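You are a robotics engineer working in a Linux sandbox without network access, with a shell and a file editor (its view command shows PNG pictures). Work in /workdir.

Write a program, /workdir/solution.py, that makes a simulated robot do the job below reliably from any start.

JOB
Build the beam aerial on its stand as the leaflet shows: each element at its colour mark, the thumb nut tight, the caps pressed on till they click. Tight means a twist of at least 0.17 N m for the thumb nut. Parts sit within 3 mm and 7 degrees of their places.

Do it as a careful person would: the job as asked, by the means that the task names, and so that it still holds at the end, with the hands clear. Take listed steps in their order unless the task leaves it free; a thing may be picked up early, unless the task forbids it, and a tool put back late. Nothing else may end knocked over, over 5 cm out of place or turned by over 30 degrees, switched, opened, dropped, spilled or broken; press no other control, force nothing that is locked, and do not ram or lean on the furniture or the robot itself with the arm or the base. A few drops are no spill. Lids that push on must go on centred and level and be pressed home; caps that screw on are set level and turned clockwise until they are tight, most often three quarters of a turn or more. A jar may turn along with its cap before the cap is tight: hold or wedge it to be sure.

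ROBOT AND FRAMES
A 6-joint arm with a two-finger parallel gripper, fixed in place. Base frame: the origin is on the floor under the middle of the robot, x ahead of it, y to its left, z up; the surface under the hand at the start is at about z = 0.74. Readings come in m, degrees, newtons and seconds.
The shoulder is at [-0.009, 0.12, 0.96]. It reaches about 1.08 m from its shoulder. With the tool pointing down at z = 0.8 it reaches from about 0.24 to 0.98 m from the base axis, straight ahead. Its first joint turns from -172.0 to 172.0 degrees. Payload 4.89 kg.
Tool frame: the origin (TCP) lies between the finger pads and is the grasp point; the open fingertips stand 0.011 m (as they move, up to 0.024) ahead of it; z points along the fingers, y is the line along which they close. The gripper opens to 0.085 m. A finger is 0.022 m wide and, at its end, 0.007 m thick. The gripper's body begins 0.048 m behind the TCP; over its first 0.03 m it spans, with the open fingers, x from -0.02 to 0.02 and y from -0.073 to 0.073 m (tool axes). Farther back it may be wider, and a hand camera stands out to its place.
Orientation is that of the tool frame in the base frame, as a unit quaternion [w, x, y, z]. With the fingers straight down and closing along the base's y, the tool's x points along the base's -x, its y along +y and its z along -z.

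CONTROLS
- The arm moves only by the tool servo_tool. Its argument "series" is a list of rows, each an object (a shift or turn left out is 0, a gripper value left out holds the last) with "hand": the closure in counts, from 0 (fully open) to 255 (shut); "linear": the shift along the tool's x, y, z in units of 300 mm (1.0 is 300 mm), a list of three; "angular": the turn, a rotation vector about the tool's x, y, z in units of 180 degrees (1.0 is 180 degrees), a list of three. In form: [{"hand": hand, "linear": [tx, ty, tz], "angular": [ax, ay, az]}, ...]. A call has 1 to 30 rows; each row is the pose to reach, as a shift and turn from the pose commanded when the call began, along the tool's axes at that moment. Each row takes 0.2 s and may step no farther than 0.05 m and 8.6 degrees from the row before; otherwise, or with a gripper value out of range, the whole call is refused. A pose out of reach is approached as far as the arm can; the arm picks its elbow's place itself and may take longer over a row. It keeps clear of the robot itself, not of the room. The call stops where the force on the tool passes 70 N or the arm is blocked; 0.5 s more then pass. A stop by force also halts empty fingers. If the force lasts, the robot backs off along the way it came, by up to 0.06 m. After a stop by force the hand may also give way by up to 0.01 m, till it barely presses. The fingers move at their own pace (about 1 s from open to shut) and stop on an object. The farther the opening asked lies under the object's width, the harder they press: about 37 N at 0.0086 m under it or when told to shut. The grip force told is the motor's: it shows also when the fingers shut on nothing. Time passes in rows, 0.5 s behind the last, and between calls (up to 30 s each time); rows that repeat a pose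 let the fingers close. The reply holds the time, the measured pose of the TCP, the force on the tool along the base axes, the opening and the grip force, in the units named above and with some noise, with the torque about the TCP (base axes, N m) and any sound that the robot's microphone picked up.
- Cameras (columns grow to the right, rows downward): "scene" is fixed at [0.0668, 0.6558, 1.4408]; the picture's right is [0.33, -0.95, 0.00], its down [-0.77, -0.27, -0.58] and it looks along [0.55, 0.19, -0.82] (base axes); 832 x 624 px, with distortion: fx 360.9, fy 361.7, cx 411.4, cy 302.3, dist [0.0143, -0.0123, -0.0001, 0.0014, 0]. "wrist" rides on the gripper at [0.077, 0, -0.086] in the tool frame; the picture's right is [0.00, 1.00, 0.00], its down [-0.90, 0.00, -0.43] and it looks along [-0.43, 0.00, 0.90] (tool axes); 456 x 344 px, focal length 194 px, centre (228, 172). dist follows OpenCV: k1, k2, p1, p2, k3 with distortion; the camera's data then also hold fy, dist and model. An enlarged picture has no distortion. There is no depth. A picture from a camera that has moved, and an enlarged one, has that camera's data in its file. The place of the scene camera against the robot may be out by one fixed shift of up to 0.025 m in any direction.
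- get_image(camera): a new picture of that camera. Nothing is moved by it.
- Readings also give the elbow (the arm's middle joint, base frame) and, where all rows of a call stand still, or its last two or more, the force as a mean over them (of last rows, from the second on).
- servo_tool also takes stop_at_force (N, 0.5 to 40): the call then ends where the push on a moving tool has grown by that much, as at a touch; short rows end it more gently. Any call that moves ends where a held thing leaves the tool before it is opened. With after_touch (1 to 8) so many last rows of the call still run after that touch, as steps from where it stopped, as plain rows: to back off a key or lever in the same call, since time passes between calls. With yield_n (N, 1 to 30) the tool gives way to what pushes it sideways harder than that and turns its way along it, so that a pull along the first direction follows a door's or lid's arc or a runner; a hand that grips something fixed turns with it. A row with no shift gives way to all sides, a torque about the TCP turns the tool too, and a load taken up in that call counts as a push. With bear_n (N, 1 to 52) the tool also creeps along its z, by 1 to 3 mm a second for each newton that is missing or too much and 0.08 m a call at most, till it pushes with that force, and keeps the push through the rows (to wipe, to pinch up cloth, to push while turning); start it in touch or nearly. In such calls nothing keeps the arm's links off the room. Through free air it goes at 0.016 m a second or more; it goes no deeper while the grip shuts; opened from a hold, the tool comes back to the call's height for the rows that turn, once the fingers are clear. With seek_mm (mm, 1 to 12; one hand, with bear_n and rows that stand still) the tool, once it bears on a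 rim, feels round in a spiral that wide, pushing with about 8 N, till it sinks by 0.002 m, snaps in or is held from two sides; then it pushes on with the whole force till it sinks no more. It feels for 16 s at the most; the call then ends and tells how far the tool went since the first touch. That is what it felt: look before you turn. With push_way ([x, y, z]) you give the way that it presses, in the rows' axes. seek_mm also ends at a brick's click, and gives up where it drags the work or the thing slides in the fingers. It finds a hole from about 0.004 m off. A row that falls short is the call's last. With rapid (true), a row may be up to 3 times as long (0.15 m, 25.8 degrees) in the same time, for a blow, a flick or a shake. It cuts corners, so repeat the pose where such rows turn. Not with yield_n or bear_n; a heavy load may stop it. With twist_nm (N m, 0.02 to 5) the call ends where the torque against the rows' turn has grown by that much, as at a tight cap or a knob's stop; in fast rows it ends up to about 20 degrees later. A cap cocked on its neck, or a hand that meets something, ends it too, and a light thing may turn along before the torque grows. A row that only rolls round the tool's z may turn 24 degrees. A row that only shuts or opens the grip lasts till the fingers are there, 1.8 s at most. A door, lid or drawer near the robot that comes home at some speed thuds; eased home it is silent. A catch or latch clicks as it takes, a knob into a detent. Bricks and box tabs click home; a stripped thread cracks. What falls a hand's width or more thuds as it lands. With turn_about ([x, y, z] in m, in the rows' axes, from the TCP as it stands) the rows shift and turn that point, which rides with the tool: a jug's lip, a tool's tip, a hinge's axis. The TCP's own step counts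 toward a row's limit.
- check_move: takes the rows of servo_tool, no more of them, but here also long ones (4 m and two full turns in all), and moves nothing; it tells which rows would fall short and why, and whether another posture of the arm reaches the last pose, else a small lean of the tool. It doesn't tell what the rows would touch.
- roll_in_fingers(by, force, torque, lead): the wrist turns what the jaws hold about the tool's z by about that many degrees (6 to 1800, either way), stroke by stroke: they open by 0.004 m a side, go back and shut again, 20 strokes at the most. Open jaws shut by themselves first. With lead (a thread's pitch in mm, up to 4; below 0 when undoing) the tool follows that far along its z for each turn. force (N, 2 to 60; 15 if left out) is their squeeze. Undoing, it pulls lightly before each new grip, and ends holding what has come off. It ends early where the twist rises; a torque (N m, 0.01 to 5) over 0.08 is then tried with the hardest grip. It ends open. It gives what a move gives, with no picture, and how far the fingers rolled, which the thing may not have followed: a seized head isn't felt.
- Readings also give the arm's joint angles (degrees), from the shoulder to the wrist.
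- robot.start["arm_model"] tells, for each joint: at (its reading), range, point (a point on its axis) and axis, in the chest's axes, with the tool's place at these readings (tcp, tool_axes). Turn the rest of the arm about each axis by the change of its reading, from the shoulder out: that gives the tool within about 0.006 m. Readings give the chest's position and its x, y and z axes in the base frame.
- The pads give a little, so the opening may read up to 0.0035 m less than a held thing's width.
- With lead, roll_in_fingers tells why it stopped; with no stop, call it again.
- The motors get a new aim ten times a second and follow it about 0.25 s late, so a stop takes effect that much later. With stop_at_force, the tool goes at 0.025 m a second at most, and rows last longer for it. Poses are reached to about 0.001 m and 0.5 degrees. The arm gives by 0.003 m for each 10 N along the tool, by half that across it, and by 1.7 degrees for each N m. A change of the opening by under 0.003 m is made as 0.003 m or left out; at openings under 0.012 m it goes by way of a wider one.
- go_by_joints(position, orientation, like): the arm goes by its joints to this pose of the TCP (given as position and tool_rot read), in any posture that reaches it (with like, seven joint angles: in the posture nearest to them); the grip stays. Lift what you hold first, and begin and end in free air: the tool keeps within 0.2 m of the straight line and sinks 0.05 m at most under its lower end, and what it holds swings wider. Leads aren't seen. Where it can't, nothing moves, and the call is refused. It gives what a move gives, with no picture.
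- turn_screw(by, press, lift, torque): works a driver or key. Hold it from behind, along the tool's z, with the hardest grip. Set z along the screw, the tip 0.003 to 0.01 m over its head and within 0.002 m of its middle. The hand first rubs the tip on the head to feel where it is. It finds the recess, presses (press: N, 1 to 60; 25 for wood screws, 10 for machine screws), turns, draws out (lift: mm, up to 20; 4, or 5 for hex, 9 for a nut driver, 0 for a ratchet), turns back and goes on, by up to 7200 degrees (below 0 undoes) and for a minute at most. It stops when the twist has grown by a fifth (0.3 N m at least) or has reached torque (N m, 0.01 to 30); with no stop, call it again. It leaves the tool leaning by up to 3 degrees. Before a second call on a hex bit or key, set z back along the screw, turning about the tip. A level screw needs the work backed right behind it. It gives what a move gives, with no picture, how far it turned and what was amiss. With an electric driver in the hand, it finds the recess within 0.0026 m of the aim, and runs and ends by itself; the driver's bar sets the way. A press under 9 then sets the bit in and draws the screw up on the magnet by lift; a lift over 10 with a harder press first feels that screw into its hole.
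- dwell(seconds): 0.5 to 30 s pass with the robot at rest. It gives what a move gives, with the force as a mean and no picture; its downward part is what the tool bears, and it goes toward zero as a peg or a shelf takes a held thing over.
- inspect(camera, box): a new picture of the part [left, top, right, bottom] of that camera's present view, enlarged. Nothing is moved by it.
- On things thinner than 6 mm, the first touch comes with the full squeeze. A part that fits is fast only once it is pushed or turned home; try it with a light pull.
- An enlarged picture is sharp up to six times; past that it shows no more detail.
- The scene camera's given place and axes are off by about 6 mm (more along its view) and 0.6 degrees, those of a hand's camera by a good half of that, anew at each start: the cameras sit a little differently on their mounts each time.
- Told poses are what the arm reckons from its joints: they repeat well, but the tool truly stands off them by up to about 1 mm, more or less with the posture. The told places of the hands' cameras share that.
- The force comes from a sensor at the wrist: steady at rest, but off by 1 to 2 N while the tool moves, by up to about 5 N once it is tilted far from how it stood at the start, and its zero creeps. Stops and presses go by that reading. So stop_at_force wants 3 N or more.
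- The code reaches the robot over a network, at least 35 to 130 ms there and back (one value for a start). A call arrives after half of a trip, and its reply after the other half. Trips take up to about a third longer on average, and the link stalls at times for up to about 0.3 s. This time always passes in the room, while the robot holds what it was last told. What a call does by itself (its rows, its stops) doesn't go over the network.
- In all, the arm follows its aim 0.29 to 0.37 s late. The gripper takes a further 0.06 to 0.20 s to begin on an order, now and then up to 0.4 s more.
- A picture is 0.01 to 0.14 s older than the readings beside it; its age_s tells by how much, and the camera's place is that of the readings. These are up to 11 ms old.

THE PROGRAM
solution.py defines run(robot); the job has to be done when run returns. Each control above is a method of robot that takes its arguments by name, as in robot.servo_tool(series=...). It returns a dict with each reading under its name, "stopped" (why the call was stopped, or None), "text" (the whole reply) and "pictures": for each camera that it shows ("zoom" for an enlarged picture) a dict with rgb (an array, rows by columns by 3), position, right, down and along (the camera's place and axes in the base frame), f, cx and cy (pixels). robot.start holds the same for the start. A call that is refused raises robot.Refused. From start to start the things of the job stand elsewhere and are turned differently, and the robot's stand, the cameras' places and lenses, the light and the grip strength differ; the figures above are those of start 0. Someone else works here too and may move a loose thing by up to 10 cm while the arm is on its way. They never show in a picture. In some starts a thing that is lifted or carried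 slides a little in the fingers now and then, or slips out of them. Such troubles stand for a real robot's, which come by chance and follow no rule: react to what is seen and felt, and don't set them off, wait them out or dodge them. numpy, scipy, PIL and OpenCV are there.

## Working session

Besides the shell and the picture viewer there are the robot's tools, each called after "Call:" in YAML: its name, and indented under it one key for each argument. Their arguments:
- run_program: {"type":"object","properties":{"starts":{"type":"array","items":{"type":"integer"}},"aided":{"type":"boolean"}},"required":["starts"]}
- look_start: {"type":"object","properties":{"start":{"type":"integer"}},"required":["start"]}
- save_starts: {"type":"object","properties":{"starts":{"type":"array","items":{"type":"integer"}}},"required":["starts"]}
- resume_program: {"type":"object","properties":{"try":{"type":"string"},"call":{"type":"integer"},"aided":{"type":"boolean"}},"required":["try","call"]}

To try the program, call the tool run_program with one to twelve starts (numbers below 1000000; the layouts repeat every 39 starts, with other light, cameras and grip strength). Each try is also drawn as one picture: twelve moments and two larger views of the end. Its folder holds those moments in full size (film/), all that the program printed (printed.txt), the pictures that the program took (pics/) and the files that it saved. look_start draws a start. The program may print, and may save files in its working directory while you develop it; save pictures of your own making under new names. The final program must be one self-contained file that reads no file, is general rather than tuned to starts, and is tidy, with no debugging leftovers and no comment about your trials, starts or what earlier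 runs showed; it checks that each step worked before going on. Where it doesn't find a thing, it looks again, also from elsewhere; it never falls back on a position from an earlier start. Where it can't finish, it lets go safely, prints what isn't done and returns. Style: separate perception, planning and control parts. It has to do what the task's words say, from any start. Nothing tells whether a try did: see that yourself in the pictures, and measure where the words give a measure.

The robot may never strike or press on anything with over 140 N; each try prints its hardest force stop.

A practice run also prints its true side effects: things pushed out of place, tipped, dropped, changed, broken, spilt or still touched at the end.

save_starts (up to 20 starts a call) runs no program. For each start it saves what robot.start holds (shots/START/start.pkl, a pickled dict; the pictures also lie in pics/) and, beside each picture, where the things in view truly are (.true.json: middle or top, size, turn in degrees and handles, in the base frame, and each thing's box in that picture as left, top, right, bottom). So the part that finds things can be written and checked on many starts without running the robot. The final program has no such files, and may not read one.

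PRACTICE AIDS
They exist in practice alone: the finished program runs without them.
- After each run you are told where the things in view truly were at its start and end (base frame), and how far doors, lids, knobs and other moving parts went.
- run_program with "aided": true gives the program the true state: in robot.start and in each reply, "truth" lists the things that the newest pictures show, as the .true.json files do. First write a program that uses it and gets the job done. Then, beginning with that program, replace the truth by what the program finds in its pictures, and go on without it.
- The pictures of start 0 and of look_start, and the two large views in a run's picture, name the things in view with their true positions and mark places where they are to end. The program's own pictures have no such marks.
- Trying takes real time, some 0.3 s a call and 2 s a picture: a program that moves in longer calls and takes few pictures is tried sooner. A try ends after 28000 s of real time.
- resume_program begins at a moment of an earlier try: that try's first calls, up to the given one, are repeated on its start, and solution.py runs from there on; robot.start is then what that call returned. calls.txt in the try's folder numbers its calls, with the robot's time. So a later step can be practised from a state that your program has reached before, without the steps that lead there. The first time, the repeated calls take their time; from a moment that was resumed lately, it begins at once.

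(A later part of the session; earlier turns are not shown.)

```bash
cd /workdir; cat w/src/d_*.py
```

```text
# =============================================================================
# Perception 2: the camera, and what lies on the table
# =============================================================================

# The share of a shape's edges that a picture has to show: for a new find, and where the thing is expected.
BORNE_OUT, CONFIRMED = 0.5, 0.38


class Camera:
    """Takes pictures with the hand's camera."""

    def __init__(self, robot, arm):
        self.robot, self.arm = robot, arm
        self.sample = robot.start["pictures"]["wrist"]
        self.mounting = Mounting(inverse(arm.tool) @ told_pose(self.sample))

    def whole(self):
        return View(self.robot.get_image(camera="wrist")["pictures"]["wrist"], self.mounting, self.arm.opening)

    def enlarge(self, points, margin):
        """An enlarged picture that holds these points and a margin (metres) round them."""
        size = np.array(self.sample["rgb"].shape[1::-1])
        in_camera = apply(inverse(self.arm.tool @ self.mounting.on_tool), points)
        scale = self.sample["f"] / np.maximum(in_camera[:, 2:], 0.03)
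        pixels = in_camera[:, :2] * scale + (self.sample["cx"], self.sample["cy"])
        low, high = (pixels - margin * scale).min(axis=0), (pixels + margin * scale).max(axis=0)
        extent = size * np.clip(((high - low) / size).max(), 1 / 6, 1.0)
        corner = np.clip((low + high - extent) / 2, 0, size - extent)
        box = [int(round(value)) for value in (*corner, *(corner + extent))]
        return self.robot.inspect(camera="wrist", box=box)["pictures"]["zoom"]

    def view_of(self, points, margin):
        return View(self.enlarge(points, margin), self.mounting, self.arm.opening)

    def close_up(self, shape, where, margin, within=1.0):
        """A view of a shape, or of as much of it as lies `within` so far of its origin."""
        return self.view_of(apply(where, np.clip(shape.box_corners(), -within, within)), margin)


def hue_and_saturation(colours):
    hsv = cv2.cvtColor(np.asarray(colours, np.float32).reshape(-1, 1, 3), cv2.COLOR_RGB2HSV)
    return hsv[:, 0, 0].reshape(colours.shape[:-1]), hsv[:, 0, 1].reshape(colours.shape[:-1])


def colour_masks(tint):
    """For each colour of the kit, its pixels in a picture that is scaled to one on the table."""
    hue, saturation = hue_and_saturation(tint)
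    lightness = tint.max(axis=2)
    nearest = np.argmin([np.abs(wrap(hue - value)) for value in HUES.values()], axis=0)
    vivid = (saturation > 0.35) & (lightness > 0.35)
    masks = {name: vivid & (nearest == index) for index, name in enumerate(HUES)}
    return {**masks, "white": ~vivid & (tint.min(axis=2) > 1.15), "black": ~vivid & (lightness < 0.62)}


@dataclass
class Blob:
    """A patch of one colour, as it would lie on a level plane."""
    centre: np.ndarray
    length: float
    width: float
    bearing: float


def blobs(view, mask, height):
    count, labels = cv2.connectedComponents(cv2.morphologyEx(mask.astype(np.uint8), cv2.MORPH_CLOSE, np.ones((3, 3))))
    found = []
    for label in range(1, count):
        pixels = np.argwhere(labels == label)[:, ::-1]
        if len(pixels) >= 6:
            points = view.on_level(pixels, height)[:, :2]
            centre, sides, angle = cv2.minAreaRect((points / MM).astype(np.float32))
            found.append(Blob(np.r_[np.array(centre) * MM, height], max(sides) * MM, min(sides) * MM,
                              angle + 90 * (sides[1] > sides[0])))
    return sorted(found, key=lambda blob: -blob.length * blob.width)


class TableMap:
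    """Which cells of the table's plane have been seen, and which of them as bare table."""
    CELL = 0.005

    def __init__(self, stand):
        line = np.arange(-0.9, 0.9, self.CELL)
        self.points = place(stand) + line[:, None, None] * X + line[None, :, None] * Y
        self.round_stand = np.abs(np.linalg.norm(self.points - place(stand), axis=2) - 0.1) < 0.04
        self.seen, self.bare = np.zeros((2, len(line), len(line)), bool)

    def read(self, view, hidden):
        """Enters a view. Gives its picture scaled to one on the table, and the table's extent in it."""
        pixels = np.clip(view.project(self.points), -2e4, 2e4)

        def cells(mask):
            return sample(mask.astype(np.float32), pixels) > 0.9

        def mask_of(chosen):
            return tuple(np.round(pixels[chosen]).astype(int).T[::-1])

        shown = cells(~hidden)
        seeds = shown & (self.round_stand | self.bare)
        smooth, sharp = (cv2.GaussianBlur(view.rgb.astype(np.float32) + 1, (0, 0), blur) for blur in (1.3, 0.6))
        extent, table = np.zeros(hidden.shape, np.uint8), np.zeros(hidden.shape, np.float32)
        if seeds.sum() < 50:
            return sharp, extent > 0
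        colour = np.median(smooth[mask_of(seeds)], axis=0)
        light = np.log((smooth / colour).mean(axis=2))
        even = (hue_and_saturation(smooth / colour)[1] < 0.07) & (np.abs(light) < 0.35)
        labels, count = ndimage.label(shown & cells(even & (ndimage.morphological_gradient(light, 3) < 0.07)))
        areas = np.bincount(labels.ravel(), minlength=count + 1) * self.CELL ** 2
        wide = (labels > 0) & (areas[labels] > 0.04)
        seeded = (labels > 0) & np.isin(labels, labels[seeds & (wide | self.bare)])
        bare = seeded | (wide & np.isin(labels, labels[ndimage.binary_dilation(seeded, iterations=20)]))
        self.seen |= shown
        self.bare |= bare
        if self.bare.any():
            outline = cv2.convexHull(pixels[self.bare & (np.abs(pixels) < 2e3).all(axis=2)].astype(np.int32))
            cv2.fillConvexPoly(extent, outline, 1)
        table[mask_of(bare)] = 1
        weight = cv2.GaussianBlur(table, (0, 0), 15)[..., None] + 1e-3
        shading = (cv2.GaussianBlur(smooth * table[..., None], (0, 0), 15) + 1e-3 * colour) / weight
        return sharp / shading, (extent > 0) & ~hidden

    def rectangle(self, cells):
        """The pose and half sides of the smallest rectangle round these cells."""
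        centre, sides, angle = cv2.minAreaRect((self.points[cells][:, :2] / MM).astype(np.float32))
        return pose((*np.array(centre) * MM, self.points[0, 0, 2])) @ turn(Z, angle), np.array(sides) * MM / 2

    def top(self):
        return self.rectangle(ndimage.binary_opening(self.bare, iterations=3))

    def bulky(self):
        """Rectangles round what covers the table over more than any part of the kit does."""
        top, halves = self.top()
        inside = (np.abs(apply(inverse(top), self.points)[..., :2]) < halves - 0.02).all(axis=2)
        disc = cv2.getStructuringElement(cv2.MORPH_ELLIPSE, (13, 13))
        covered = ndimage.binary_opening(self.seen & ~self.bare & inside, disc)
        labels, count = ndimage.label(covered)
        return [self.rectangle(labels == label) for label in range(1, count + 1)]

    def spots(self):
        """Points of the table, a few centimetres apart and well away from its edges."""
        top, halves = self.top()
        points = self.points[::6, ::6][self.bare[::6, ::6]]
        return points[(np.abs(apply(inverse(top), points)[:, :2]) < halves - 0.1).all(axis=1)]


class Scene:
    """What is known of the workplace."""

    def __init__(self, stand, leaflet):
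        self.stand, self.leaflet = stand, leaflet
        self.map = TableMap(stand)
        self.parts = []

    @property
    def level(self):
        return self.stand[2, 3]

    def floor(self, point):
        """The height of what a small thing over this point lies on: the stand's foot, or the table."""
        foot = STAND.solids[0].corners.max(axis=0)
        return self.level + foot[2] * (np.abs(apply(inverse(self.stand), point)[:2]) < foot[:2]).all()

    def paper(self):
        if self.leaflet is None:
            return []
        return [(LEAFLET, self.leaflet @ LEAFLET_SLOPE), (LEAFLET_FOOT, self.leaflet)]

    def things(self, without=None):
        """The (shape, pose) pairs of the stand and of the parts."""
        return [(STAND, self.stand)] + [(part.kind.shape, part.pose) for part in self.parts if part is not without]

    def near(self, point, reach, without=None):
        return [(shape, where) for shape, where in self.things(without)
                if shape.distance(apply(inverse(where), point)) < reach]

    def boom(self):
        return next((part for part in self.parts if part.kind is BOOM and part.mounted), None)

    def seat_pose(self, pin, height):
        """The pose of a part that sits so far along the boom and so high over the table (millimetres)."""
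        boom = self.boom().pose if self.boom() and height > BOOM_SEAT else self.stand @ shift(z=BOOM_SEAT * MM)
        return boom @ shift(pin * MM, 0, (height - BOOM_SEAT) * MM)

    def loose(self, kind=None):
        return [part for part in self.parts if not part.mounted and kind in (None, part.kind)]

    def missing(self):
        return [kind for kind, count in KIT.items() if sum(part.kind is kind for part in self.parts) < count]


def find_stand(camera, level):
    """The stand's pose, but for a half turn, if it is in view."""
    view = camera.whole()
    masks = colour_masks(cv2.GaussianBlur(view.rgb.astype(np.float32), (0, 0), 1.0) / np.median(view.rgb))
    best, best_support = None, 0.4
    for blob in blobs(view, masks["teal"] & ~view.silhouette([]), level + 0.02)[:8]:
        if 0.05 < blob.width and blob.length < 0.25 and flat_distance(blob.centre, view.eye) < 0.8:
            guess = pose(blob.centre - 0.02 * Z)
            where, support = locate(Sight(camera.close_up(STAND, guess, 0.05), STAND), guess, 0.04, 90, 10 * MM)
            if support > best_support:
                best, best_support = where, support
    return best


def find_leaflet(view, stand):
    """The pose of the leaflet's lower edge: where pale paper within its outline meets darker table."""
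    tint, _ = TableMap(stand).read(view, view.silhouette([]))
    paper = ndimage.binary_fill_holes(colour_masks(tint)["white"])
    paper = ndimage.binary_opening(paper, iterations=8)
    border = view.on_level(np.argwhere(paper & ~ndimage.binary_erosion(paper))[:, ::-1], stand[2, 3])
    border = border[np.linalg.norm(border - place(stand), axis=1) < 0.6]
    if not len(border):
        return None
    pale = cv2.GaussianBlur(np.clip((tint.min(axis=2) - 1) / 0.25, 0, 1), (0, 0), 1.0)
    rim = [(x, 0, 0, 1) for x in np.linspace(-200, 200, 21)]
    rim += [(side * 211, y, -side, 0) for side in SIDES for y in np.linspace(10, 90, 9)]
    inner, outer = (apply(LEAFLET_SLOPE, [(x + step * dx, y + step * dy, 0) for x, y, dx, dy in rim]) * MM
                    for step in (7, -7))

    def contrast(degrees, places):
        inside, outside = (sample(pale, view.project(places[:, None] + apply(turn(Z, degrees), points)))
                           for points in (inner, outer))
        scores = (inside - outside).mean(axis=1)
        return scores.max(), degrees, places[scores.argmax()]

    facing = bearing(place(stand) - view.eye) - 90
    _, degrees, spot = max((contrast(facing + swing, border) for swing in range(-80, 81, 2)), key=lambda c: c[0])
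    score, degrees, spot = max((contrast(degrees + swing / 2, spot + grid(0.015, 0.002)) for swing in range(-6, 7)),
                               key=lambda c: c[0])
    return pose(spot) @ turn(Z, degrees) if score > 0.35 else None


def identify(sight, kind, centre, level, reach, lengthwise=0.0, slack=0.0, expected=Z):
    """The resting pose near this point that fits a part best, and its support.

    `lengthwise` is the bearing of a long part, `expected` the way that the part's hole is thought to point.
    """
    def merit(option):
        where, support = option
        holes = replace(sight, only_drawn=True).support(where, unseen=support)
        return support - 0.3 * max(0.0, support - holes) + 0.04 * (where[:3, 2] @ expected > 0.9)

    found = []
    for attitude in kind.attitudes:
        on_end = abs(attitude[2, 2]) > 0.5
        if kind.is_long:
            first, swing = lengthwise - 90 * kind.shape.sides.argmax(), 5
        else:
            first, swing = 0, 0 if on_end and kind.twins is ROUND else 90
        for half in (0,) if 180 in kind.twins and (on_end or kind.is_long) else (0, 180):
            found.append(locate(sight, resting(kind, attitude, centre, first + half, level), reach, swing, slack=slack))
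    return max(found, key=merit)


def recognise(camera, scene, kind, blob):
    """The part of this kind that makes this blob, or None."""
    length = kind.shape.sides.max()
    shortest, longest = (0.35 * length, 1.25 * length) if kind.is_long else (0.007, 0.075)
    if not shortest < blob.length < longest:
        return None
    if kind.is_long:
        reach, slack = 0.012, abs(length - blob.length) / 2
        span = blob.centre + np.outer(SIDES, heading(blob.bearing)) * (length / 2 + slack)
    else:
        reach, slack = 0.01 + blob.length / 4, 0.0
        span = blob.centre + grid(length / 2, length / 2)
    sight = Sight(camera.view_of(span, reach + 0.008), kind.shape, scene.near(blob.centre, 0.2))
    where, support = identify(sight, kind, blob.centre, scene.floor(blob.centre), reach, blob.bearing, slack)
    trace("recognise", kind.name, place(where), round(where[2, 2]), round(support, 2), view=sight.view, items=[(kind.shape, where, sight.screens)])
    return Part(kind, where) if support > BORNE_OUT and sight.share_in_sight(where) > 0.55 else None


def scan(camera, scene):
    """Adds to the scene the missing parts that show from where the camera is, and maps the table."""
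    view = camera.whole()
    tint, extent = scene.map.read(view, view.silhouette(scene.things() + scene.paper()))
    masks = colour_masks(tint)
    for kind in scene.missing():
        unknown = masks[kind.colour] & extent & ~view.silhouette(scene.things(), 2)
        for blob in blobs(view, unknown, scene.level + 0.012):
            if kind in scene.missing() and not scene.near(blob.centre, 0.003):
                part = recognise(camera, scene, kind, blob)
                if part and not scene.near(part.middle, 0.002):
                    scene.parts.append(part)


def sight_of(camera, scene, part, where, margin):
    """A close view of a part that is thought to be at this pose."""
    view = camera.close_up(part.kind.shape, where, margin, 0.07)
    return Sight(view, part.kind.shape, scene.near(apply(where, part.kind.shape.middle), 0.2, part))


def measure_lying(camera, scene, part, reach):
    """The pose of a loose part that is near by, and its support; it may lie otherwise than was thought."""
    sight = sight_of(camera, scene, part, part.pose, reach + 0.004)
    lengthwise = bearing(part.pose[:3, part.kind.shape.sides.argmax()])
    found = identify(sight, part.kind, part.middle, scene.floor(part.middle), reach, lengthwise, expected=part.pose[:3, 2])
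    trace("look", part.kind.name, (apply(found[0], part.kind.shape.middle) - part.middle) / MM, round(found[0][2, 2]), found[1], view=sight.view, items=[(part.kind.shape, found[0], sight.screens)])
    return found


def measure_gripped(camera, scene, part, guess):
    """The pose in the hand of a part that is gripped but not yet lifted, and its support."""
    sight = sight_of(camera, scene, part, guess, 0.008)
    where, support = locate(sight, guess, 3 * MM, 0 if part.kind.twins is ROUND else 2)
    trace("gripped", part.kind.name, apply(pose(rotation=sight.view.tool[:3, :3].T), place(where) - place(guess)) / MM, np.degrees(rotation_vector(inverse(guess) @ where))[2], support, view=sight.view, items=[(part.kind.shape, where, sight.screens)])
    return inverse(sight.view.tool) @ where, support


def measure_carried(camera, scene, part, held):
    """The pose in the hand of a part that hangs upright and may have slid, and its support."""
    sight = sight_of(camera, scene, part, camera.arm.tool @ held, 0.01)
    where, support = locate_upright(sight, sight.view.tool @ held, (-7 * MM, 5 * MM), 0.15 * MM, 3 * (part.kind is BOOM))
    trace("carried", part.kind.name, (place(inverse(sight.view.tool) @ where) - place(held)) / MM, np.degrees(rotation_vector(inverse(sight.view.tool @ held) @ where)), support, view=sight.view, items=[(part.kind.shape, where, sight.screens)])
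    return inverse(sight.view.tool) @ where, support


def measure_seat(camera, scene, seat, carried=()):
    """Where a seat truly is, going by the stand or the boom right round it; `carried` may hide some of that."""
    boom = scene.boom()
    on_stand = not boom or flat_distance(place(seat), place(scene.stand)) < 0.01
    shape, where = (STAND, scene.stand) if on_stand else (BOOM.shape, boom.pose)
    view = camera.view_of(apply(seat, [(x, y, 0) for x in (-0.05, 0.05) for y in (-0.03, 0.03)]), 0.005)
    screens = [(part.kind.shape, part.pose) for part in scene.parts if part.mounted and part.kind.shape is not shape]
    sight = Sight(view, shape, [*screens, *carried])
    found, support = locate(sight, where, 3 * MM, 1.0, 0.7 * MM)
    trace("seat", apply(pose(rotation=view.tool[:3, :3].T), place(found @ inverse(where) @ seat) - place(seat)) / MM, np.degrees(rotation_vector(found @ inverse(where)))[2], support, view=view, items=[(shape, found, sight.screens)])
    return found @ inverse(where) @ seat if support > CONFIRMED else seat


def measure_on_pin(camera, scene, part, seat):
    """The pose of a part that is on its pin, all the way down or not, and its support."""
    sight = sight_of(camera, scene, part, shift(z=0.005) @ seat, 0.015)
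    found = locate_upright(sight, seat, (-3 * MM, 14 * MM), 0.5 * MM)
    if found[1] < BORNE_OUT and part.kind.twins is not ROUND:
        askew = locate(sight, shift(z=8 * MM) @ seat, 2 * MM, 90, 2 * MM)
        found = max(found, askew, key=lambda option: option[1])
    trace("on pin", part.kind.name, (place(found[0]) - place(seat)) / MM, angle_of(inverse(seat) @ found[0]), found[1], view=sight.view, items=[(part.kind.shape, found[0], sight.screens)])
    return found


def read_marks(view, boom):
    """The colours of the marks beside the boom's pins, or None where they don't show clearly."""
    spots = apply(boom, np.array([[(pin + np.mean(MARK), y, 20) for y in range(-7, 8, 2)] for pin in PINS]) * MM)
    bare = apply(boom, np.array([(pin + 26, y, 20) for pin in PINS[:-1] for y in (-6, 6)]) * MM)
    picture = view.rgb.astype(np.float32) + 1
    tints = np.median(sample(picture, view.project(spots)), axis=1) / np.median(sample(picture, view.project(bare)), axis=0)
    hues, saturations = hue_and_saturation(tints)
    colours = [min(ELEMENTS, key=lambda colour: abs(wrap(hue - HUES[colour]))) for hue in hues]
    trace("marks", hues, saturations, colours, view=view)
    return colours if len(set(colours)) == len(PINS) and saturations.min() > 0.2 else None
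```

```bash
cd /workdir; cat w/src/e_*.py
```

```text
# =============================================================================
# Planning: reach, clearance, grasps and paths
# =============================================================================

class Boxes:
    """A set of boxes, each with its own pose and half sides."""

    def __init__(self, frames, halves):
        self.frames, self.halves = np.reshape(frames, (-1, 4, 4)), np.reshape(halves, (-1, 3))

    @classmethod
    def round(cls, solids, margin=0.0):
        low, high = (np.array([end(solid.corners, axis=0) for solid in solids]) for end in (np.min, np.max))
        return cls([pose(middle) for middle in (low + high) / 2], (high - low) / 2 + margin)

    @classmethod
    def bar(cls, start, end, side, radius):
        along = unit(end - start)
        return cls(pose((start + end) / 2, np.c_[along, side, np.cross(along, side)]),
                   (np.linalg.norm(end - start) / 2 + radius, radius, radius))

    @classmethod
    def join(cls, sets):
        return cls(np.concatenate([boxes.frames for boxes in sets]), np.concatenate([boxes.halves for boxes in sets]))

    def at(self, where):
        return Boxes(where @ self.frames, self.halves)

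    def without_first(self):
        return Boxes(self.frames[1:], self.halves[1:])

    def gap(self, other, enough=0.02):
        """The least distance between the two sets (never overrated), up to `enough`."""
        apart = other.frames[None, :, :3, 3] - self.frames[:, None, :3, 3]
        outside = np.abs(np.einsum("ijk,jkl->ijl", apart, other.frames[:, :3, :3])) - other.halves
        mine, theirs = np.nonzero(outside.max(axis=2) < np.linalg.norm(self.halves, axis=1)[:, None] + enough)
        if not len(mine):
            return enough
        first, second = (frames[:, :3, :3].transpose(0, 2, 1) for frames in (self.frames[mine], other.frames[theirs]))
        crossed = np.cross(first[:, :, None], second[:, None]).reshape(-1, 9, 3)
        axes = unit(np.concatenate([first, second, crossed], axis=1))
        gaps = np.abs(axes @ apart[mine, theirs, :, None])
        for sides, halves in ((first, self.halves[mine]), (second, other.halves[theirs])):
            gaps -= np.abs(axes @ sides.transpose(0, 2, 1)) @ halves[:, :, None]
        gaps[np.linalg.norm(axes, axis=2) < 0.5] = -1.0
        return min(enough, float(gaps.max(axis=1).min()))


@functools.lru_cache(maxsize=None)
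def shape_boxes(shape):
    return Boxes.round(shape.solids)


@functools.lru_cache(maxsize=None)
def hand_boxes(opening):
    return Boxes.round(fingers(opening) + HAND_BODY)


class Kinematics:
    """The arm's build, read from the robot's own model, and its posture for a pose of the tool."""

    def __init__(self, start):
        model = start["arm_model"]
        points = np.array(model["point"]) + start["chest position"]
        axes = np.array(model["axis"])
        self.base = points[0]
        self.upper_arm = np.linalg.norm(np.cross(points[3] - points[1], axes[1]))
        self.forearm = np.linalg.norm(np.cross(points[4] - points[3], axes[1]))
        self.side_step = (points[5] - points[0]) @ axes[1]
        self.wrist_link = abs((points[6] - points[5]) @ axes[5])
        self.hand_length = (np.array(model["tcp"]) + start["chest position"] - points[5]) @ axes[6]
        self.roll_limit = model["range"][6][1] - 4

    def wrist(self, position, axis):
        """The wrist's centre, the elbow's axis and the way from the wrist back along its last link."""
        centre = position - self.hand_length * axis
        slant = np.arcsin(min(1.0, self.side_step / flat_distance(centre, self.base)))
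        left = heading(bearing(centre - self.base) - np.degrees(slant) + 90)
        return centre, left, unit(np.cross(left, axis))

    def roll(self, tool):
        """The last joint's angle; at zero the camera is on the robot's side of the hand."""
        back = self.wrist(place(tool), tool[:3, 2])[2]
        return float(np.degrees(np.arctan2(np.cross(back, tool[:3, 0]) @ tool[:3, 2], back @ tool[:3, 0])))

    def tool(self, position, axis, roll):
        back = self.wrist(position, axis)[2]
        return pose(position, np.c_[back, np.cross(axis, back), axis]) @ turn(Z, roll)

    def links(self, tool):
        """Boxes round the wrist and the forearm, or None where the arm can't take this pose."""
        centre, left, back = self.wrist(place(tool), tool[:3, 2])
        bend = centre + self.wrist_link * back
        end = bend - self.side_step * left
        span = np.linalg.norm(end - self.base)
        if not 0.2 < span < self.upper_arm + self.forearm - 0.012 or abs(self.roll(tool)) > self.roll_limit:
            return None
        outward = (end - self.base) / span
        along = (span ** 2 + self.upper_arm ** 2 - self.forearm ** 2) / (2 * span)
        elbow = self.base + along * outward + np.sqrt(self.upper_arm ** 2 - along ** 2) * np.cross(outward, left)
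        if (elbow - self.base) @ np.cross(left, Z) < -0.09:
            return None     # leaning back, the upper arm would meet the robot's body
        return Boxes.join([Boxes.bar(centre, bend, left, 0.05), Boxes.bar(bend, end, back, 0.05),
                           Boxes.bar(end, elbow, left, 0.055)])

    def coordinates(self, tool):
        """A pose as radius, azimuth and height, the roll that it would have if it stood upright, and its lean."""
        down = -tool[2, :3]
        lean = unit(np.cross(down, Z)) * np.arccos(np.clip(down[2], -1, 1))
        roll = self.roll(tool)
        roll += wrap(self.roll(tool @ screw(np.r_[0, 0, 0, -lean])) - roll)
        return np.r_[flat_distance(place(tool), self.base), bearing(place(tool) - self.base), tool[2, 3], roll, lean]

    def from_coordinates(self, values):
        radius, azimuth, height, roll = values[:4]
        position = np.r_[(self.base + radius * heading(azimuth))[:2], height]
        return self.tool(position, -Z, roll) @ screw(np.r_[0, 0, 0, values[4:]])

    def between(self, start, end):
        """Poses from one to the other in short steps, round the base and within the last joint's range."""
        first = self.coordinates(start)
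        change = self.coordinates(end) - first
        turning = abs(change[1]) + abs(change[3]) + np.degrees(np.linalg.norm(change[4:]))
        count = int(max(np.linalg.norm(place(end) - place(start)) / 0.03, turning / 6)) + 1
        return [self.from_coordinates(first + change * k / count) for k in range(1, count + 1)]

    def drawn_in(self, tool, distance, height, straighten=False):
        """This pose, so much nearer to the robot and at least at this height."""
        radius, azimuth, level, roll, *lean = self.coordinates(tool)
        return self.from_coordinates([radius - distance, azimuth, max(level, height), roll, *np.multiply(lean, not straighten)])

    def looking_at(self, point, camera, distance, roll, lean):
        """The tool's pose that has this point in the middle of the picture; it leans outward by `lean`."""
        axis = np.sin(np.radians(lean)) * heading(bearing(point - self.base)) - np.cos(np.radians(lean)) * Z
        tool = self.tool(point, axis, roll)
        return pose(point - apply(tool @ camera, distance * Z)) @ tool


STAND_OFF = 0.045           # the hand stops this far from a part before it takes it
SPARE = 10                  # millimetres that the jaws open beyond a part's width
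TIP_ROOM = 2 * MM           # between the fingertips and the table
MOST_DROP = 4.5 * MM        # a part may be let go this far over the table
GENTLE_LEANS = (0, -12, 12)                             # above zero, the camera is on the hand's upper side
LEANS = (*GENTLE_LEANS, -24, 24, -35, 35, 45, 55)       # from 55 to -35, a part makes a quarter turn
AERIAL = Shape([block((-176, 162), (-86, 86), (0, 120))], spacing=50.0)     # the room that it takes, stand's frame


@dataclass
class Grasp:
    """A way to take a part."""
    tool: np.ndarray            # the hand's pose
    held: np.ndarray            # the part's pose in the hand
    width: float
    cost: float
    mounts: bool = False        # it goes straight on to its seat
    rights: bool = False        # it can be put down more upright than it lay

    @property
    def opening(self):
        return round(self.width + SPARE)


@dataclass
class Placing:
    """Where a part is to end, and how far over that the hand has to let go of it."""
    pose: np.ndarray
    drop: float
    cost: float


def cheapest(options, complete):
    """The best of the options that `complete` accepts; completing one can only add to its cost."""
    best = None
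    for option in sorted(options, key=lambda option: option.cost):
        if best and option.cost >= best.cost:
            break
        if (done := complete(option)) and (not best or done.cost < best.cost):
            best = done
    return best


def conceivable_grasps(part, grips, leans):
    """The grasps whose pads close level and whose fingertips stay above what the part lies on."""
    floor = apply(part.pose, part.kind.shape.corners)[:, 2].min()
    for twin, grip, side in itertools.product(part.kind.twins, grips, SIDES):
        frame = part.pose @ turn(Z, twin)
        across, centre = side * frame[:3, grip.across], apply(frame, np.multiply(grip.centre, MM))
        if abs(across[2]) > 0.14 or (side < 0 and 180 in part.kind.twins and grip.across != 2):
            continue
        down = unit(across * across[2] - Z)
        for lean in leans:
            tool = pose(centre, np.c_[np.cross(across, down), across, down]) @ turn(Y, lean)
            for aside in (-3, 0, 3, 5, 7) if abs(lean) > 20 else (0,):
                room = (centre[2] - floor - TIP_ROOM) / MM - (11 - aside) * abs(tool[2, 0])
                bite = min(grip.bite, room / -tool[2, 2])
                if bite >= min(grip.bite, 2.5):
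                    hand = tool @ shift(aside * np.sign(lean) * MM, 0, (bite - fingertips(grip.width)) * MM)
                    cost = grip.cost + abs(lean) / 8 + abs(aside) / 7 + 2 * (1 - bite / grip.bite)
                    yield Grasp(hand, inverse(hand) @ frame, grip.width, cost)


def fits_round(shape, grasp):
    """Whether the fingers, open and nearly shut, stay clear of the part that they take."""
    points = apply(grasp.held, shape.points[::2])
    return all(solid.distance(points).min() > 1.2 * MM
               for opening in (grasp.opening, round(grasp.width + 3.4)) for solid in fingers(opening))


def best_attitude(kind, held, width):
    """The most upright way to leave a part that is held like this, about the origin; or None."""
    corners = np.vstack([solid.corners for solid in fingers(round(width)) + HAND_BODY])
    options = []
    for attitude, twin in itertools.product(kind.attitudes, kind.twins):
        up = held[:3, :3] @ (attitude @ turn(Z, twin))[2, :3]
        if up[2] < -0.45 and abs(up[1]) < 0.15:
            where = resting(kind, attitude @ turn(Z, twin), (0, 0), 0, 0)
            drop = max(0.0, TIP_ROOM - apply(where @ inverse(held), corners)[:, 2].min())
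            if drop <= MOST_DROP:
                options.append(Placing(where, drop, 20 * (1 - attitude[2, 2]) + 0.4 * drop / MM + 3 * abs(up[0])))
    return min(options, key=lambda option: option.cost, default=None)


class Planner:
    """Finds grasps, places and paths that keep clear of all that the scene holds."""

    def __init__(self, kinematics, scene):
        self.kinematics, self.scene = kinematics, scene
        self.table, self.furniture = None, []
        self.failed_grasps = []

    def note_furniture(self):
        """Takes from the map the table's extent, the wall behind it and whatever is bulky on it."""
        top, halves = self.table = self.scene.map.top()
        sides = [(top @ turn(Z, 90 * k) @ shift(halves[k % 2] + 0.11), halves[k % 2]) for k in range(4)]
        wall, _ = min(sides, key=lambda side: (side[1] > halves.min(), -flat_distance(place(side[0]), self.kinematics.base)))
        self.furniture = [Boxes(wall, (0.1, 2.0, 2.0))]
        self.furniture += [Boxes(where, (*(halves + 0.015), 0.14)) for where, halves in self.scene.map.bulky()]

    def obstacles(self, without=None, extra=()):
        """Boxes round all that is in the way; the table's is the first."""
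        table = Boxes(shift(z=self.scene.level - 0.5), (3.0, 3.0, 0.5))
        paper = [Boxes.round(shape.solids, 0.008).at(where) for shape, where in self.scene.paper()]
        things = [shape_boxes(shape).at(where) for shape, where in [*self.scene.things(without), *extra]]
        return Boxes.join([table, *paper, *self.furniture, *things])

    def clearance(self, tool, opening, obstacles, load=None):
        """How clear the arm, the hand and a load (boxes in the tool's frame) are; -1 out of reach."""
        links = self.kinematics.links(tool)
        if links is None:
            return -1.0
        carried = [load.at(tool)] if load else []
        return Boxes.join([links, hand_boxes(round(opening)).at(tool), *carried]).gap(obstacles)

    def strain(self, tool, clearance=1.0):
        """What speaks against a pose: little room, and the last joint near its end."""
        return 2.0 * max(0.0, 1 - clearance / 0.008) + (self.kinematics.roll(tool) / 150) ** 2

    # ---- paths ----

    def path(self, start, goal, opening, obstacles, load=None):
        """Poses that lead up from the start, across and down to the goal, or None."""
        arm = self.kinematics

        def through(stops):
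            return [step for first, second in zip(stops, stops[1:]) if not np.allclose(first, second, atol=1e-4)
                    for step in arm.between(first, second)]

        def is_clear(stops, margin):
            return all(self.clearance(step, opening, obstacles, load) >= margin for step in through(stops))

        def climb(end, height):
            margin = np.clip(self.clearance(end, opening, obstacles, load) - 0.002, -0.005, 0.01)
            ways = ([end, end @ shift(z=-back), arm.drawn_in(end @ shift(z=-back), distance, height)]
                    for back in (0, 0.05, 0.1) for distance in (0, 0.02, 0.05, 0.1, 0.18))
            return next((stops for stops in ways if is_clear(stops, margin)), None)

        if self.clearance(goal, opening, obstacles, load) < 0.002:
            return None
        for rise in (0, 0.03, 0.07, 0.12, 0.2, 0.3):
            height = max(start[2, 3], goal[2, 3]) + rise
            if not ((up := climb(start, height)) and (down := climb(goal, height))):
                continue
            for straighten, distance in itertools.product((False, True), (0, 0.1, 0.2)):
                across = [arm.drawn_in(end, distance, height, straighten) for end in (up[-1], down[-1])]
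                if is_clear([up[-1], *across, down[-1]], 0.01):
                    return through([*up, *across, *down[::-1]]) or [goal]
        return None

    # ---- grasps ----

    @contextlib.contextmanager
    def noting_failure(self, grasp):
        try:
            yield
        except Setback:
            self.failed_grasps.append(grasp.tool)
            raise

    def ranked_grasps(self, part, grips, leans, hand):
        """Conceivable grasps; the one that the hand is set for is favoured, those that failed are shunned."""
        for grasp in conceivable_grasps(part, grips, leans):
            failures = sum(is_close(tool, grasp.tool, 0.02, 8) for tool in self.failed_grasps)
            change = min(angle_of(inverse(hand) @ grasp.tool) / 10, 1.5)
            yield replace(grasp, cost=grasp.cost + self.strain(grasp.tool) + change + 6 * failures)

    def workable(self, part, grasp, obstacles):
        """This grasp with the cost of tight room added, if the hand gets to the part and away with it."""
        raised = obstacles.without_first()
        if self.clearance(grasp.tool, grasp.opening, obstacles) < 0.7 * TIP_ROOM:
            return None
        way = [grasp.tool @ shift(z=-STAND_OFF * share) for share in (0, 0.25, 0.6, 1)]
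        room = min(self.clearance(tool, opening, raised) for tool in way for opening in (grasp.opening, grasp.width))
        load = shape_boxes(part.kind.shape).at(grasp.held)
        gaps = [load.at(tool).gap(raised) for tool in way]
        if room < 2.5 * MM or min(gaps) < min(2.5 * MM, gaps[0] - 0.5 * MM) or gaps[-1] < 2.5 * MM:
            return None
        if not fits_round(part.kind.shape, grasp):
            return None
        eyes = [apply(tool, HAND_CAMERA) for tool in (way[0], way[-1])]
        target = apply(grasp.tool, (0, 0, 0.01))
        unseen = sum(Boxes.bar(eye, target, grasp.tool[:3, 1], 0.01).gap(raised) < 0 for eye in eyes)
        return replace(grasp, cost=grasp.cost + 2.0 * max(0.0, 1 - room / 0.008) + 2.0 * unseen)

    def to_mount(self, part, seat, hand):
        """The best grasp with which a part goes from where it lies to its seat, or None."""
        obstacles = self.obstacles(part)
        lying = shape_boxes(part.kind.shape).at(part.pose)
        if part.pose[2, 2] < 0.99 or lying.gap(obstacles.without_first()) < 0.5 * MM:
            return None

        def complete(grasp):
            if (grasp := self.workable(part, grasp, obstacles)) and (
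                    placing := self.on_seat(part.kind, grasp, seat, obstacles)):
                return replace(grasp, cost=grasp.cost + placing.cost, mounts=True)
            return None

        return cheapest(self.ranked_grasps(part, part.kind.grips, (0,) if part.kind is NUT else GENTLE_LEANS, hand), complete)

    def to_move(self, part, hand, obstacles):
        """The best grasp with which a part can be put elsewhere, turned toward upright if need be; or None."""
        attitudes, options = {}, []
        for grasp in self.ranked_grasps(part, part.kind.grips + part.kind.other_grips, LEANS, hand):
            key = tuple(grasp.held.round(4).flat)
            if key not in attitudes:
                attitudes[key] = best_attitude(part.kind, grasp.held, grasp.width)
            if attitude := attitudes[key]:
                options.append(replace(grasp, cost=grasp.cost + attitude.cost,
                                       rights=attitude.pose[2, 2] > part.pose[2, 2] + 0.5))
        return cheapest(options, lambda grasp: self.workable(part, grasp, obstacles))

    def access(self, part, obstacles):
        """2 where a part can be taken from above, 1 where only from the side or by its end, else 0."""
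        for grade, grips, leans in ((2, part.kind.grips, GENTLE_LEANS), (1, part.kind.grips + part.kind.other_grips, LEANS)):
            if any(self.workable(part, grasp, obstacles) for grasp in conceivable_grasps(part, grips, leans)):
                return grade
        return 0

    def hemmed_in(self, kind, seat):
        """The loose parts that a part of this kind, once on its seat, would make harder to get at."""
        return [part for part in self.scene.loose()
                if kind.is_long and part.kind is not kind
                and kind.shape.distance(apply(inverse(seat), part.middle)) < 0.14
                and self.access(part, self.obstacles(part, [(kind.shape, seat)])) < self.access(part, self.obstacles(part))]

    def neighbours(self, part):
        """The other loose parts close to this one, the closest first."""
        own = shape_boxes(part.kind.shape).at(part.pose)
        gaps = {other: own.gap(shape_boxes(other.kind.shape).at(other.pose), 0.05)
                for other in self.scene.loose() if other is not part}
        return sorted((other for other, gap in gaps.items() if gap < 0.05), key=gaps.get)

    # ---- places ----

    def drop_for(self, tool, grasp, obstacles):
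        """How far over this pose the fingers have room to let go, or None."""
        return next((drop for drop in np.arange(0, 6.1, 0.5) * MM
                     if all(self.clearance(shift(z=drop) @ tool, opening, obstacles) > 0.4 * MM
                            for opening in (grasp.opening, grasp.width))), None)

    def on_seat(self, kind, grasp, seat, obstacles):
        """The best way round to put a part that is held like this on its seat, or None."""
        def complete(placing):
            tool = placing.pose @ inverse(grasp.held)
            room = min(self.clearance(shift(z=height) @ tool, grasp.opening, obstacles) for height in (0.03, 0.06))
            if room < 2.5 * MM or (drop := self.drop_for(tool, grasp, obstacles)) is None:
                return None
            return Placing(placing.pose, drop, self.strain(tool, room) + 0.3 * drop / MM)

        twins = [seat @ turn(Z, twin) for twin in kind.twins]
        return cheapest([Placing(twin, 0.0, self.strain(twin @ inverse(grasp.held))) for twin in twins], complete)

    def on_table(self, part, grasp):
        """A free place on the table, in easy reach and clear of the aerial, for a part that is held like this."""
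        if not (attitude := best_attitude(part.kind, grasp.held, grasp.width)):
            return None
        now = self.obstacles(part).without_first()
        later = self.obstacles(part, [] if part.kind is BOOM else [(AERIAL, self.scene.stand)])
        corners = apply(attitude.pose, part.kind.shape.box_corners())

        def option(frame, margin):
            tool = shift(z=attitude.drop) @ frame @ attitude.pose @ inverse(grasp.held)
            column = Boxes(frame, corners.max(axis=0) + (margin, margin, 0.1))
            fits = (self.is_on_table(apply(frame, corners), 0.04) and column.gap(later.without_first()) > 0
                    and all(self.clearance(tool @ shift(z=-back), grasp.opening, now) > 0.012 for back in (0, STAND_OFF, 0.08)))
            return Placing(frame @ attitude.pose, attitude.drop, self.strain(tool)) if fits else None

        def is_handy(placing):
            parked = Part(part.kind, placing.pose)
            if placing.pose[2, 2] > 0.99:
                return self.access(parked, later) == 2
            return (onward := self.to_move(parked, grasp.tool, later)) is not None and onward.rights

        spots = self.scene.map.spots()
        radii = np.linalg.norm((spots - self.kinematics.base)[:, :2], axis=1)
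        costs = np.linalg.norm(spots - part.middle, axis=1) + 4 * np.maximum(np.abs(radii - 0.66) - 0.12, 0)

        def free_places():
            for margin, spot in itertools.product((0.04, 0.015), spots[np.argsort(costs)][:300]):
                options = filter(None, (option(pose(spot) @ turn(Z, degrees), margin) for degrees in range(0, 360, 20)))
                yield from sorted(options, key=lambda placing: placing.cost)[:6:2]

        return next(filter(is_handy, itertools.islice(free_places(), 120)), None) or next(free_places(), None)

    def is_on_table(self, points, margin):
        top, halves = self.table
        return (np.abs(apply(inverse(top), points)[..., :2]) < halves - margin).all()
```

```bash
cd /workdir; cat w/src/f_*.py; sed -n 1,230p w/src/g_*.py
```

```text
# =============================================================================
# Control: the arm and the jaws
# =============================================================================

class Setback(Exception):
    """A step went wrong in a way that another try may mend."""


class Arm:
    """Moves the tool through poses of the base frame, and keeps the latest readings."""
    COUNTS, OPENINGS = (255, 225, 200, 170, 128, 0), (0, 9.9, 18.0, 27.9, 41.8, 85.3)

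    def __init__(self, robot):
        self.robot = robot
        self.clicks = 0
        self.note(robot.start)
        self.aim = self.tool

    def note(self, reply):
        self.reply, self.stopped = reply, reply.get("stopped") or ""
        self.tool = pose(reply["position"], Rotation.from_quat(np.roll(reply["tool_rot"], -1)).as_matrix())
        self.opening = reply["opening"]
        self.force = np.array(reply["ft_force"])
        self.clicks += any(sound in str(reply.get("heard")) for sound in ("snap", "click"))

    def call(self, control, **arguments):
        try:
            self.note(control(**arguments))
        except self.robot.Refused as refusal:
            self.aim = self.tool
            raise Setback(f"a move was refused: {refusal}") from refusal
        if "left the tool" in self.stopped:
            self.aim = self.tool
            raise Setback("the part slipped out of the fingers")

    def follow(self, poses, jaws=None, **options):
        """Goes through poses that lie close together. Tells whether it got there without a stop."""
        steps = []
        for start, end in zip([self.aim, *poses], poses):
            step = inverse(start) @ end
            count = int(max(np.linalg.norm(place(step)) / 0.045, angle_of(step) / 8)) + 1
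            steps += [blend(start, end, (k + 1) / count) for k in range(count)]
        for first in range(0, len(steps), 30):
            moves = [inverse(self.aim) @ step for step in steps[first:first + 30]]
            rows = [{"linear": (place(move) / 0.3).tolist(), "angular": (rotation_vector(move) / np.pi).tolist()}
                    for move in moves]
            if jaws is not None:
                rows[0]["hand"] = round(float(np.interp(jaws, self.OPENINGS, self.COUNTS)))
            self.call(self.robot.servo_tool, series=rows, **options)
            self.aim = steps[first:first + 30][-1]
            if self.stopped or not is_close(self.tool, self.aim, 0.02, 6):
                self.aim = self.tool
                return False
        return True

    def travel(self, poses):
        """Goes through free air and comes to rest at the last pose."""
        if not self.follow([*poses, poses[-1], poses[-1]]):
            raise Setback(f"the arm didn't get there: {self.stopped or 'it fell short'}")
        if not is_close(self.tool, self.aim, 1.5 * MM, 1.0):
            self.trim(1.0 * MM)

    def trim(self, tolerance):
        """Makes small moves until the readings show the tool at its aim."""
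        goal = self.aim
        for _ in range(6):
            if is_close(self.tool, goal, tolerance, 0.4) or np.linalg.norm(self.force) > 12:
                break
            self.aim = self.tool
            self.follow([goal] * 3)
        if not is_close(self.tool, goal, 2 * MM, 1.5):
            self.aim = self.tool
            raise Setback("the hand is held off its aim")
        self.aim = goal

    def feel(self, goal, force):
        """Goes slowly and straight toward the goal. Tells whether it touched something before."""
        count = int(np.linalg.norm(place(goal) - place(self.aim)) / (2 * MM)) + 1
        return not self.follow([blend(self.aim, goal, (k + 1) / count) for k in range(count)], stop_at_force=force)

    def slide(self, offset):
        """Goes straight by this offset (base frame), at an easy pace."""
        count = int(np.linalg.norm(offset) / 0.016) + 1
        self.travel([pose(np.multiply(offset, k / count)) @ self.aim for k in range(1, count + 1)])

    def back_off(self, distance):
        self.slide(-distance * self.aim[:3, 2])

    def set_jaws(self, opening):
        """Opens or shuts the jaws to so many millimetres; at zero they grip as hard as they can."""
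        if not opening or abs(opening * MM - self.opening) > 1.5 * MM:
            self.follow([self.aim] * 3, jaws=opening)

    def grips(self, width):
        """Whether the jaws have shut on something of this width (millimetres); the pads give a little."""
        return -3.5 < self.opening / MM - width < 2

    def seek(self):
        """Lets a held part that bears on a rim feel round for the way down."""
        self.follow([self.aim] * 3, bear_n=8, seek_mm=3, push_way=(-self.aim[2, :3]).tolist())
        self.aim = self.tool

    def roll(self, **options):
        """Turns what the jaws hold about the tool's axis. Tells how far the fingers rolled."""
        self.call(self.robot.roll_in_fingers, **options)
        self.aim = self.tool
        return abs(float(self.reply.get("fingers rolled", 0)))


# =============================================================================
# The job
# =============================================================================

TABLE_GUESS = 0.74
OVERVIEW = (0.55, 0.48, 22)     # radius, height over the table and outward lean of the tool
NEAR_VIEW = (0.72, 0.38, -5)
STATIONS = [(0, NEAR_VIEW), (-28, NEAR_VIEW), (-30, OVERVIEW), (30, OVERVIEW), (28, NEAR_VIEW)]
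MORE_STATIONS = [(14, (0.8, 0.33, 5)), (-14, (0.8, 0.33, 5)), (-40, (0.78, 0.33, 5)), (-45, (0.55, 0.38, -10)),
                 (0, (0.55, 0.3, 10)), (45, (0.55, 0.38, -10)), (40, (0.78, 0.33, 5))]
CALIBRATION_VIEWS = [(0.22, 0, 0), (0.22, -65, 0), (0.22, -130, 0), (0.25, -90, 28), (0.25, 0, 25), (0.25, 90, 28),
                     (0.22, 130, 0), (0.22, 65, 0), (0.24, 0, -25), (0.35, 0, 0)]     # distance, roll, lean

TWISTS = (0.32, 0.32, 0.32, 0.32, 0.22)     # newton metres on the thumb nut; the last is for fingers that slip
PITCH = 1.25                    # of its thread, millimetres
PRESSES = (16, 26, 36)          # newtons on a cap, from try to try
TOUCH = 6                       # newtons at which a feeling move ends
HOME = 3.5 * MM                 # a part that stands less high over its seat hangs on nothing
MOST_STEPS = 18                 # for one seat


class GiveUp(Exception):
    """The job can't be finished."""


@dataclass(eq=False)
class Seat:
    """A place on the aerial: so far along the boom and so high over the table (millimetres)."""
    kind: Kind
    pin: float
    height: float
    part: Part = None           # what is on the pin
    grasp: Grasp = None         # with which it was brought
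    goal: np.ndarray = None     # its pose on the seat, the way round that it was brought
    clicks: int = 0             # how many had been heard before it came
    presses: int = 0
    tight: bool = False
    done: bool = False

    def __str__(self):
        return self.kind.name + (f" on pin {PINS.index(self.pin) + 1}" if self.pin in PINS else "")


class Workplace:
    """Gets the hand about, and keeps the scene up to date."""

    def __init__(self, robot):
        self.arm = Arm(robot)
        self.camera = Camera(robot, self.arm)
        self.kinematics = Kinematics(robot.start)
        self.scene = self.planner = self.azimuth = None
        self.held = self.grasp = None       # the part in the hand, and how it is held
        self.lost_at = None                 # where a part has just gone missing

    # ---- getting about ----

    def station(self, azimuth, view, level):
        radius, height, lean = view
        position = np.r_[(self.kinematics.base + radius * heading(azimuth))[:2], level + height]
        return self.kinematics.tool(position, apply(turn(Z, azimuth) @ turn(Y, -lean), -Z), 0)

    def load(self):
        return shape_boxes(self.held.kind.shape).at(self.grasp.held) if self.held else None

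    def try_to_go(self, goal):
        path = self.planner.path(self.arm.aim, goal, self.arm.opening / MM, self.planner.obstacles(self.held), self.load())
        if path:
            self.arm.travel(path)
        return bool(path)

    def go(self, goal):
        if not self.try_to_go(goal):
            raise Setback("there is no clear way")

    def look_at(self, point, distance):
        """Brings the camera over a point."""
        for roll, lean in ((0, 0), (0, 20), (90, 0), (-90, 0), (0, 40)):
            if self.try_to_go(self.kinematics.looking_at(point, self.camera.mounting.on_tool, distance, roll, lean)):
                return
        raise Setback("there is no place to look from")

    def get_clear(self):
        """Lifts the hand where a setback has left it close to something."""
        obstacles = self.planner.obstacles(self.held)
        if self.planner.clearance(self.arm.aim, self.arm.opening / MM, obstacles, self.load()) < 3 * MM:
            self.arm.feel(shift(z=STAND_OFF) @ self.arm.aim, 2 * TOUCH)

    # ---- looking round ----

    def overlook(self, azimuth):
        """Goes to the high view of the table, by a way that passes over everything on it."""
        above = self.station(bearing(place(self.arm.aim) - self.kinematics.base), OVERVIEW, TABLE_GUESS)
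        self.arm.travel(self.kinematics.between(self.arm.aim, above)
                        + self.kinematics.between(above, self.station(azimuth, OVERVIEW, TABLE_GUESS)))

    def find_stand(self):
        """Finds the stand and the leaflet, and calibrates the camera on the stand."""
        start = bearing(place(self.arm.tool) - self.kinematics.base)
        self.arm.set_jaws(85)
        for swing in (0, 35, -35, 70, -70, 105, -105):
            self.overlook(np.clip(start + swing, -140, 140))
            if (stand := find_stand(self.camera, TABLE_GUESS)) is not None:
                break
        else:
            raise Setback("the stand isn't to be seen")
        self.azimuth = bearing(place(stand) - self.kinematics.base)
        self.overlook(self.azimuth)
        self.take_stock(stand)
        shots = []
        for distance, roll, lean in CALIBRATION_VIEWS:
            goal = self.kinematics.looking_at(place(stand) + 0.05 * Z, self.camera.mounting.on_tool, distance, roll, lean)
            if self.try_to_go(goal):
                self.arm.follow([goal])
                shots.append((self.arm.tool, self.camera.enlarge(apply(stand, STAND.box_corners()), 0.012)))
        if len(shots) < 5:
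            raise Setback("the camera can't get round the stand")
        mounting, stand, support = calibrate(shots, stand, self.arm.opening)
        trace("calibrated", len(shots), place(stand), bearing(stand[:3, 0]), support, mounting.drift, place(mounting.correction), mounting.lens)
        if support < CONFIRMED:
            raise Setback("the stand doesn't show clearly")
        self.camera.mounting = mounting
        self.go(self.station(self.azimuth, OVERVIEW, self.scene.level))
        self.take_stock(stand)

    def take_stock(self, stand):
        view = self.camera.whole()
        self.scene = Scene(stand, find_leaflet(view, stand))
        self.planner = Planner(self.kinematics, self.scene)
        self.scene.map.read(view, view.silhouette(self.scene.things() + self.scene.paper()))
        trace("leaflet", view=view, items=self.scene.paper()[:1] + self.scene.things())

    def survey(self, stations, wanted=None):
        """Scans the table from these stations; with `wanted`, only till no part of that kind is missing."""
        for swing, view in stations:
            if wanted and wanted not in self.scene.missing():
                return
            if self.try_to_go(self.station(self.azimuth + swing, view, self.scene.level)):
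                self.arm.set_jaws(85)
                scan(self.camera, self.scene)

    def prepare(self):
        for tries_left in (2, 1, 0):
            try:
                self.find_stand()
                break
            except Setback:
                if not tries_left:
                    raise
        self.survey(STATIONS)
        for kind in self.scene.missing():
            self.survey(MORE_STATIONS, kind)
        self.planner.note_furniture()
        trace("scene", scene=self.scene, planner=self.planner, mounting=self.camera.mounting)

    def strike(self, part, point):
        """Takes a part off the scene that isn't where it was thought to be."""
        self.scene.parts.remove(part)
        self.lost_at = part.kind, np.r_[point[:2], self.scene.level]

    def look_round(self):
        """Looks for the part that has just gone missing: near by first, then all over the table."""
        (kind, point), self.lost_at = self.lost_at, None
        self.look_at(point, 0.36)
        self.arm.set_jaws(85)
        scan(self.camera, self.scene)
        self.survey(STATIONS, kind)

    def look_again(self, part, reach=0.008):
        where, support = measure_lying(self.camera, self.scene, part, reach)
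        if support < CONFIRMED:
            self.strike(part, part.middle)
            raise Setback(f"the {part.kind.name} isn't where it was")
        part.pose = where


class Handler(Workplace):
    """Takes parts and puts them down."""

    def approach(self, part, choose):
        """Brings the hand before a part, for the grasp that `choose` gives once the part is measured from there."""
        for looks in range(5):
            if (grasp := choose()) is None:
                return None
            stand_off = grasp.tool @ shift(z=-STAND_OFF)
            self.arm.set_jaws(grasp.opening)
            if looks and is_close(self.arm.aim, stand_off, 4 * MM, 4):
                return grasp
            trace("grasp", part.kind.name, grasp.width, grasp.cost, grasp.mounts, grasp.rights, grasp.tool[:3, 2], self.kinematics.roll(grasp.tool))
            with self.planner.noting_failure(grasp):
                self.go(stand_off)
            self.look_again(part)
        raise Setback(f"the {part.kind.name} doesn't lie still")

    def close_on(self, part, grasp):
        """From the stand-off, grips a part; the fingers must shut to its width."""
        with self.planner.noting_failure(grasp):
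            self.arm.travel([grasp.tool @ shift(z=-0.025)])
            self.arm.trim(0.7 * MM)
            if not self.arm.feel(grasp.tool, TOUCH) or is_close(self.arm.tool, grasp.tool, 2.5 * MM, 2):
                self.arm.set_jaws(0)
                if self.arm.grips(grasp.width):
                    self.held, self.grasp = part, grasp
                    return
            self.arm.set_jaws(grasp.opening)
            self.arm.back_off(STAND_OFF)
            raise Setback(f"the fingers didn't get round the {part.kind.name}")

    def pick_up(self, part, grasp):
        self.close_on(part, grasp)
        held, support = measure_gripped(self.camera, self.scene, part, grasp.tool @ grasp.held)
        if support > CONFIRMED:
            self.grasp = replace(grasp, held=held)
        self.arm.back_off(STAND_OFF)

    def let_go(self, where):
        self.arm.set_jaws(self.grasp.opening)
        self.held.pose, self.held = where, None
        self.arm.back_off(STAND_OFF)

    def put_down(self, grasp):
        """Leaves the held part on a free place, as upright as this grasp allows; failing that, where it was."""
        part = self.held
        placing = self.planner.on_table(part, grasp) or Placing(grasp.tool @ grasp.held, 0.0, 0.0)
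        tool = placing.pose @ inverse(grasp.held)
        trace("put down", part.kind.name, place(placing.pose), placing.pose[2, 2], placing.drop, tool[:3, 2])
        self.go(shift(z=placing.drop + 0.02) @ tool)
        self.arm.feel(shift(z=placing.drop or -MM) @ tool, TOUCH - 1)
        self.let_go(placing.pose)
```

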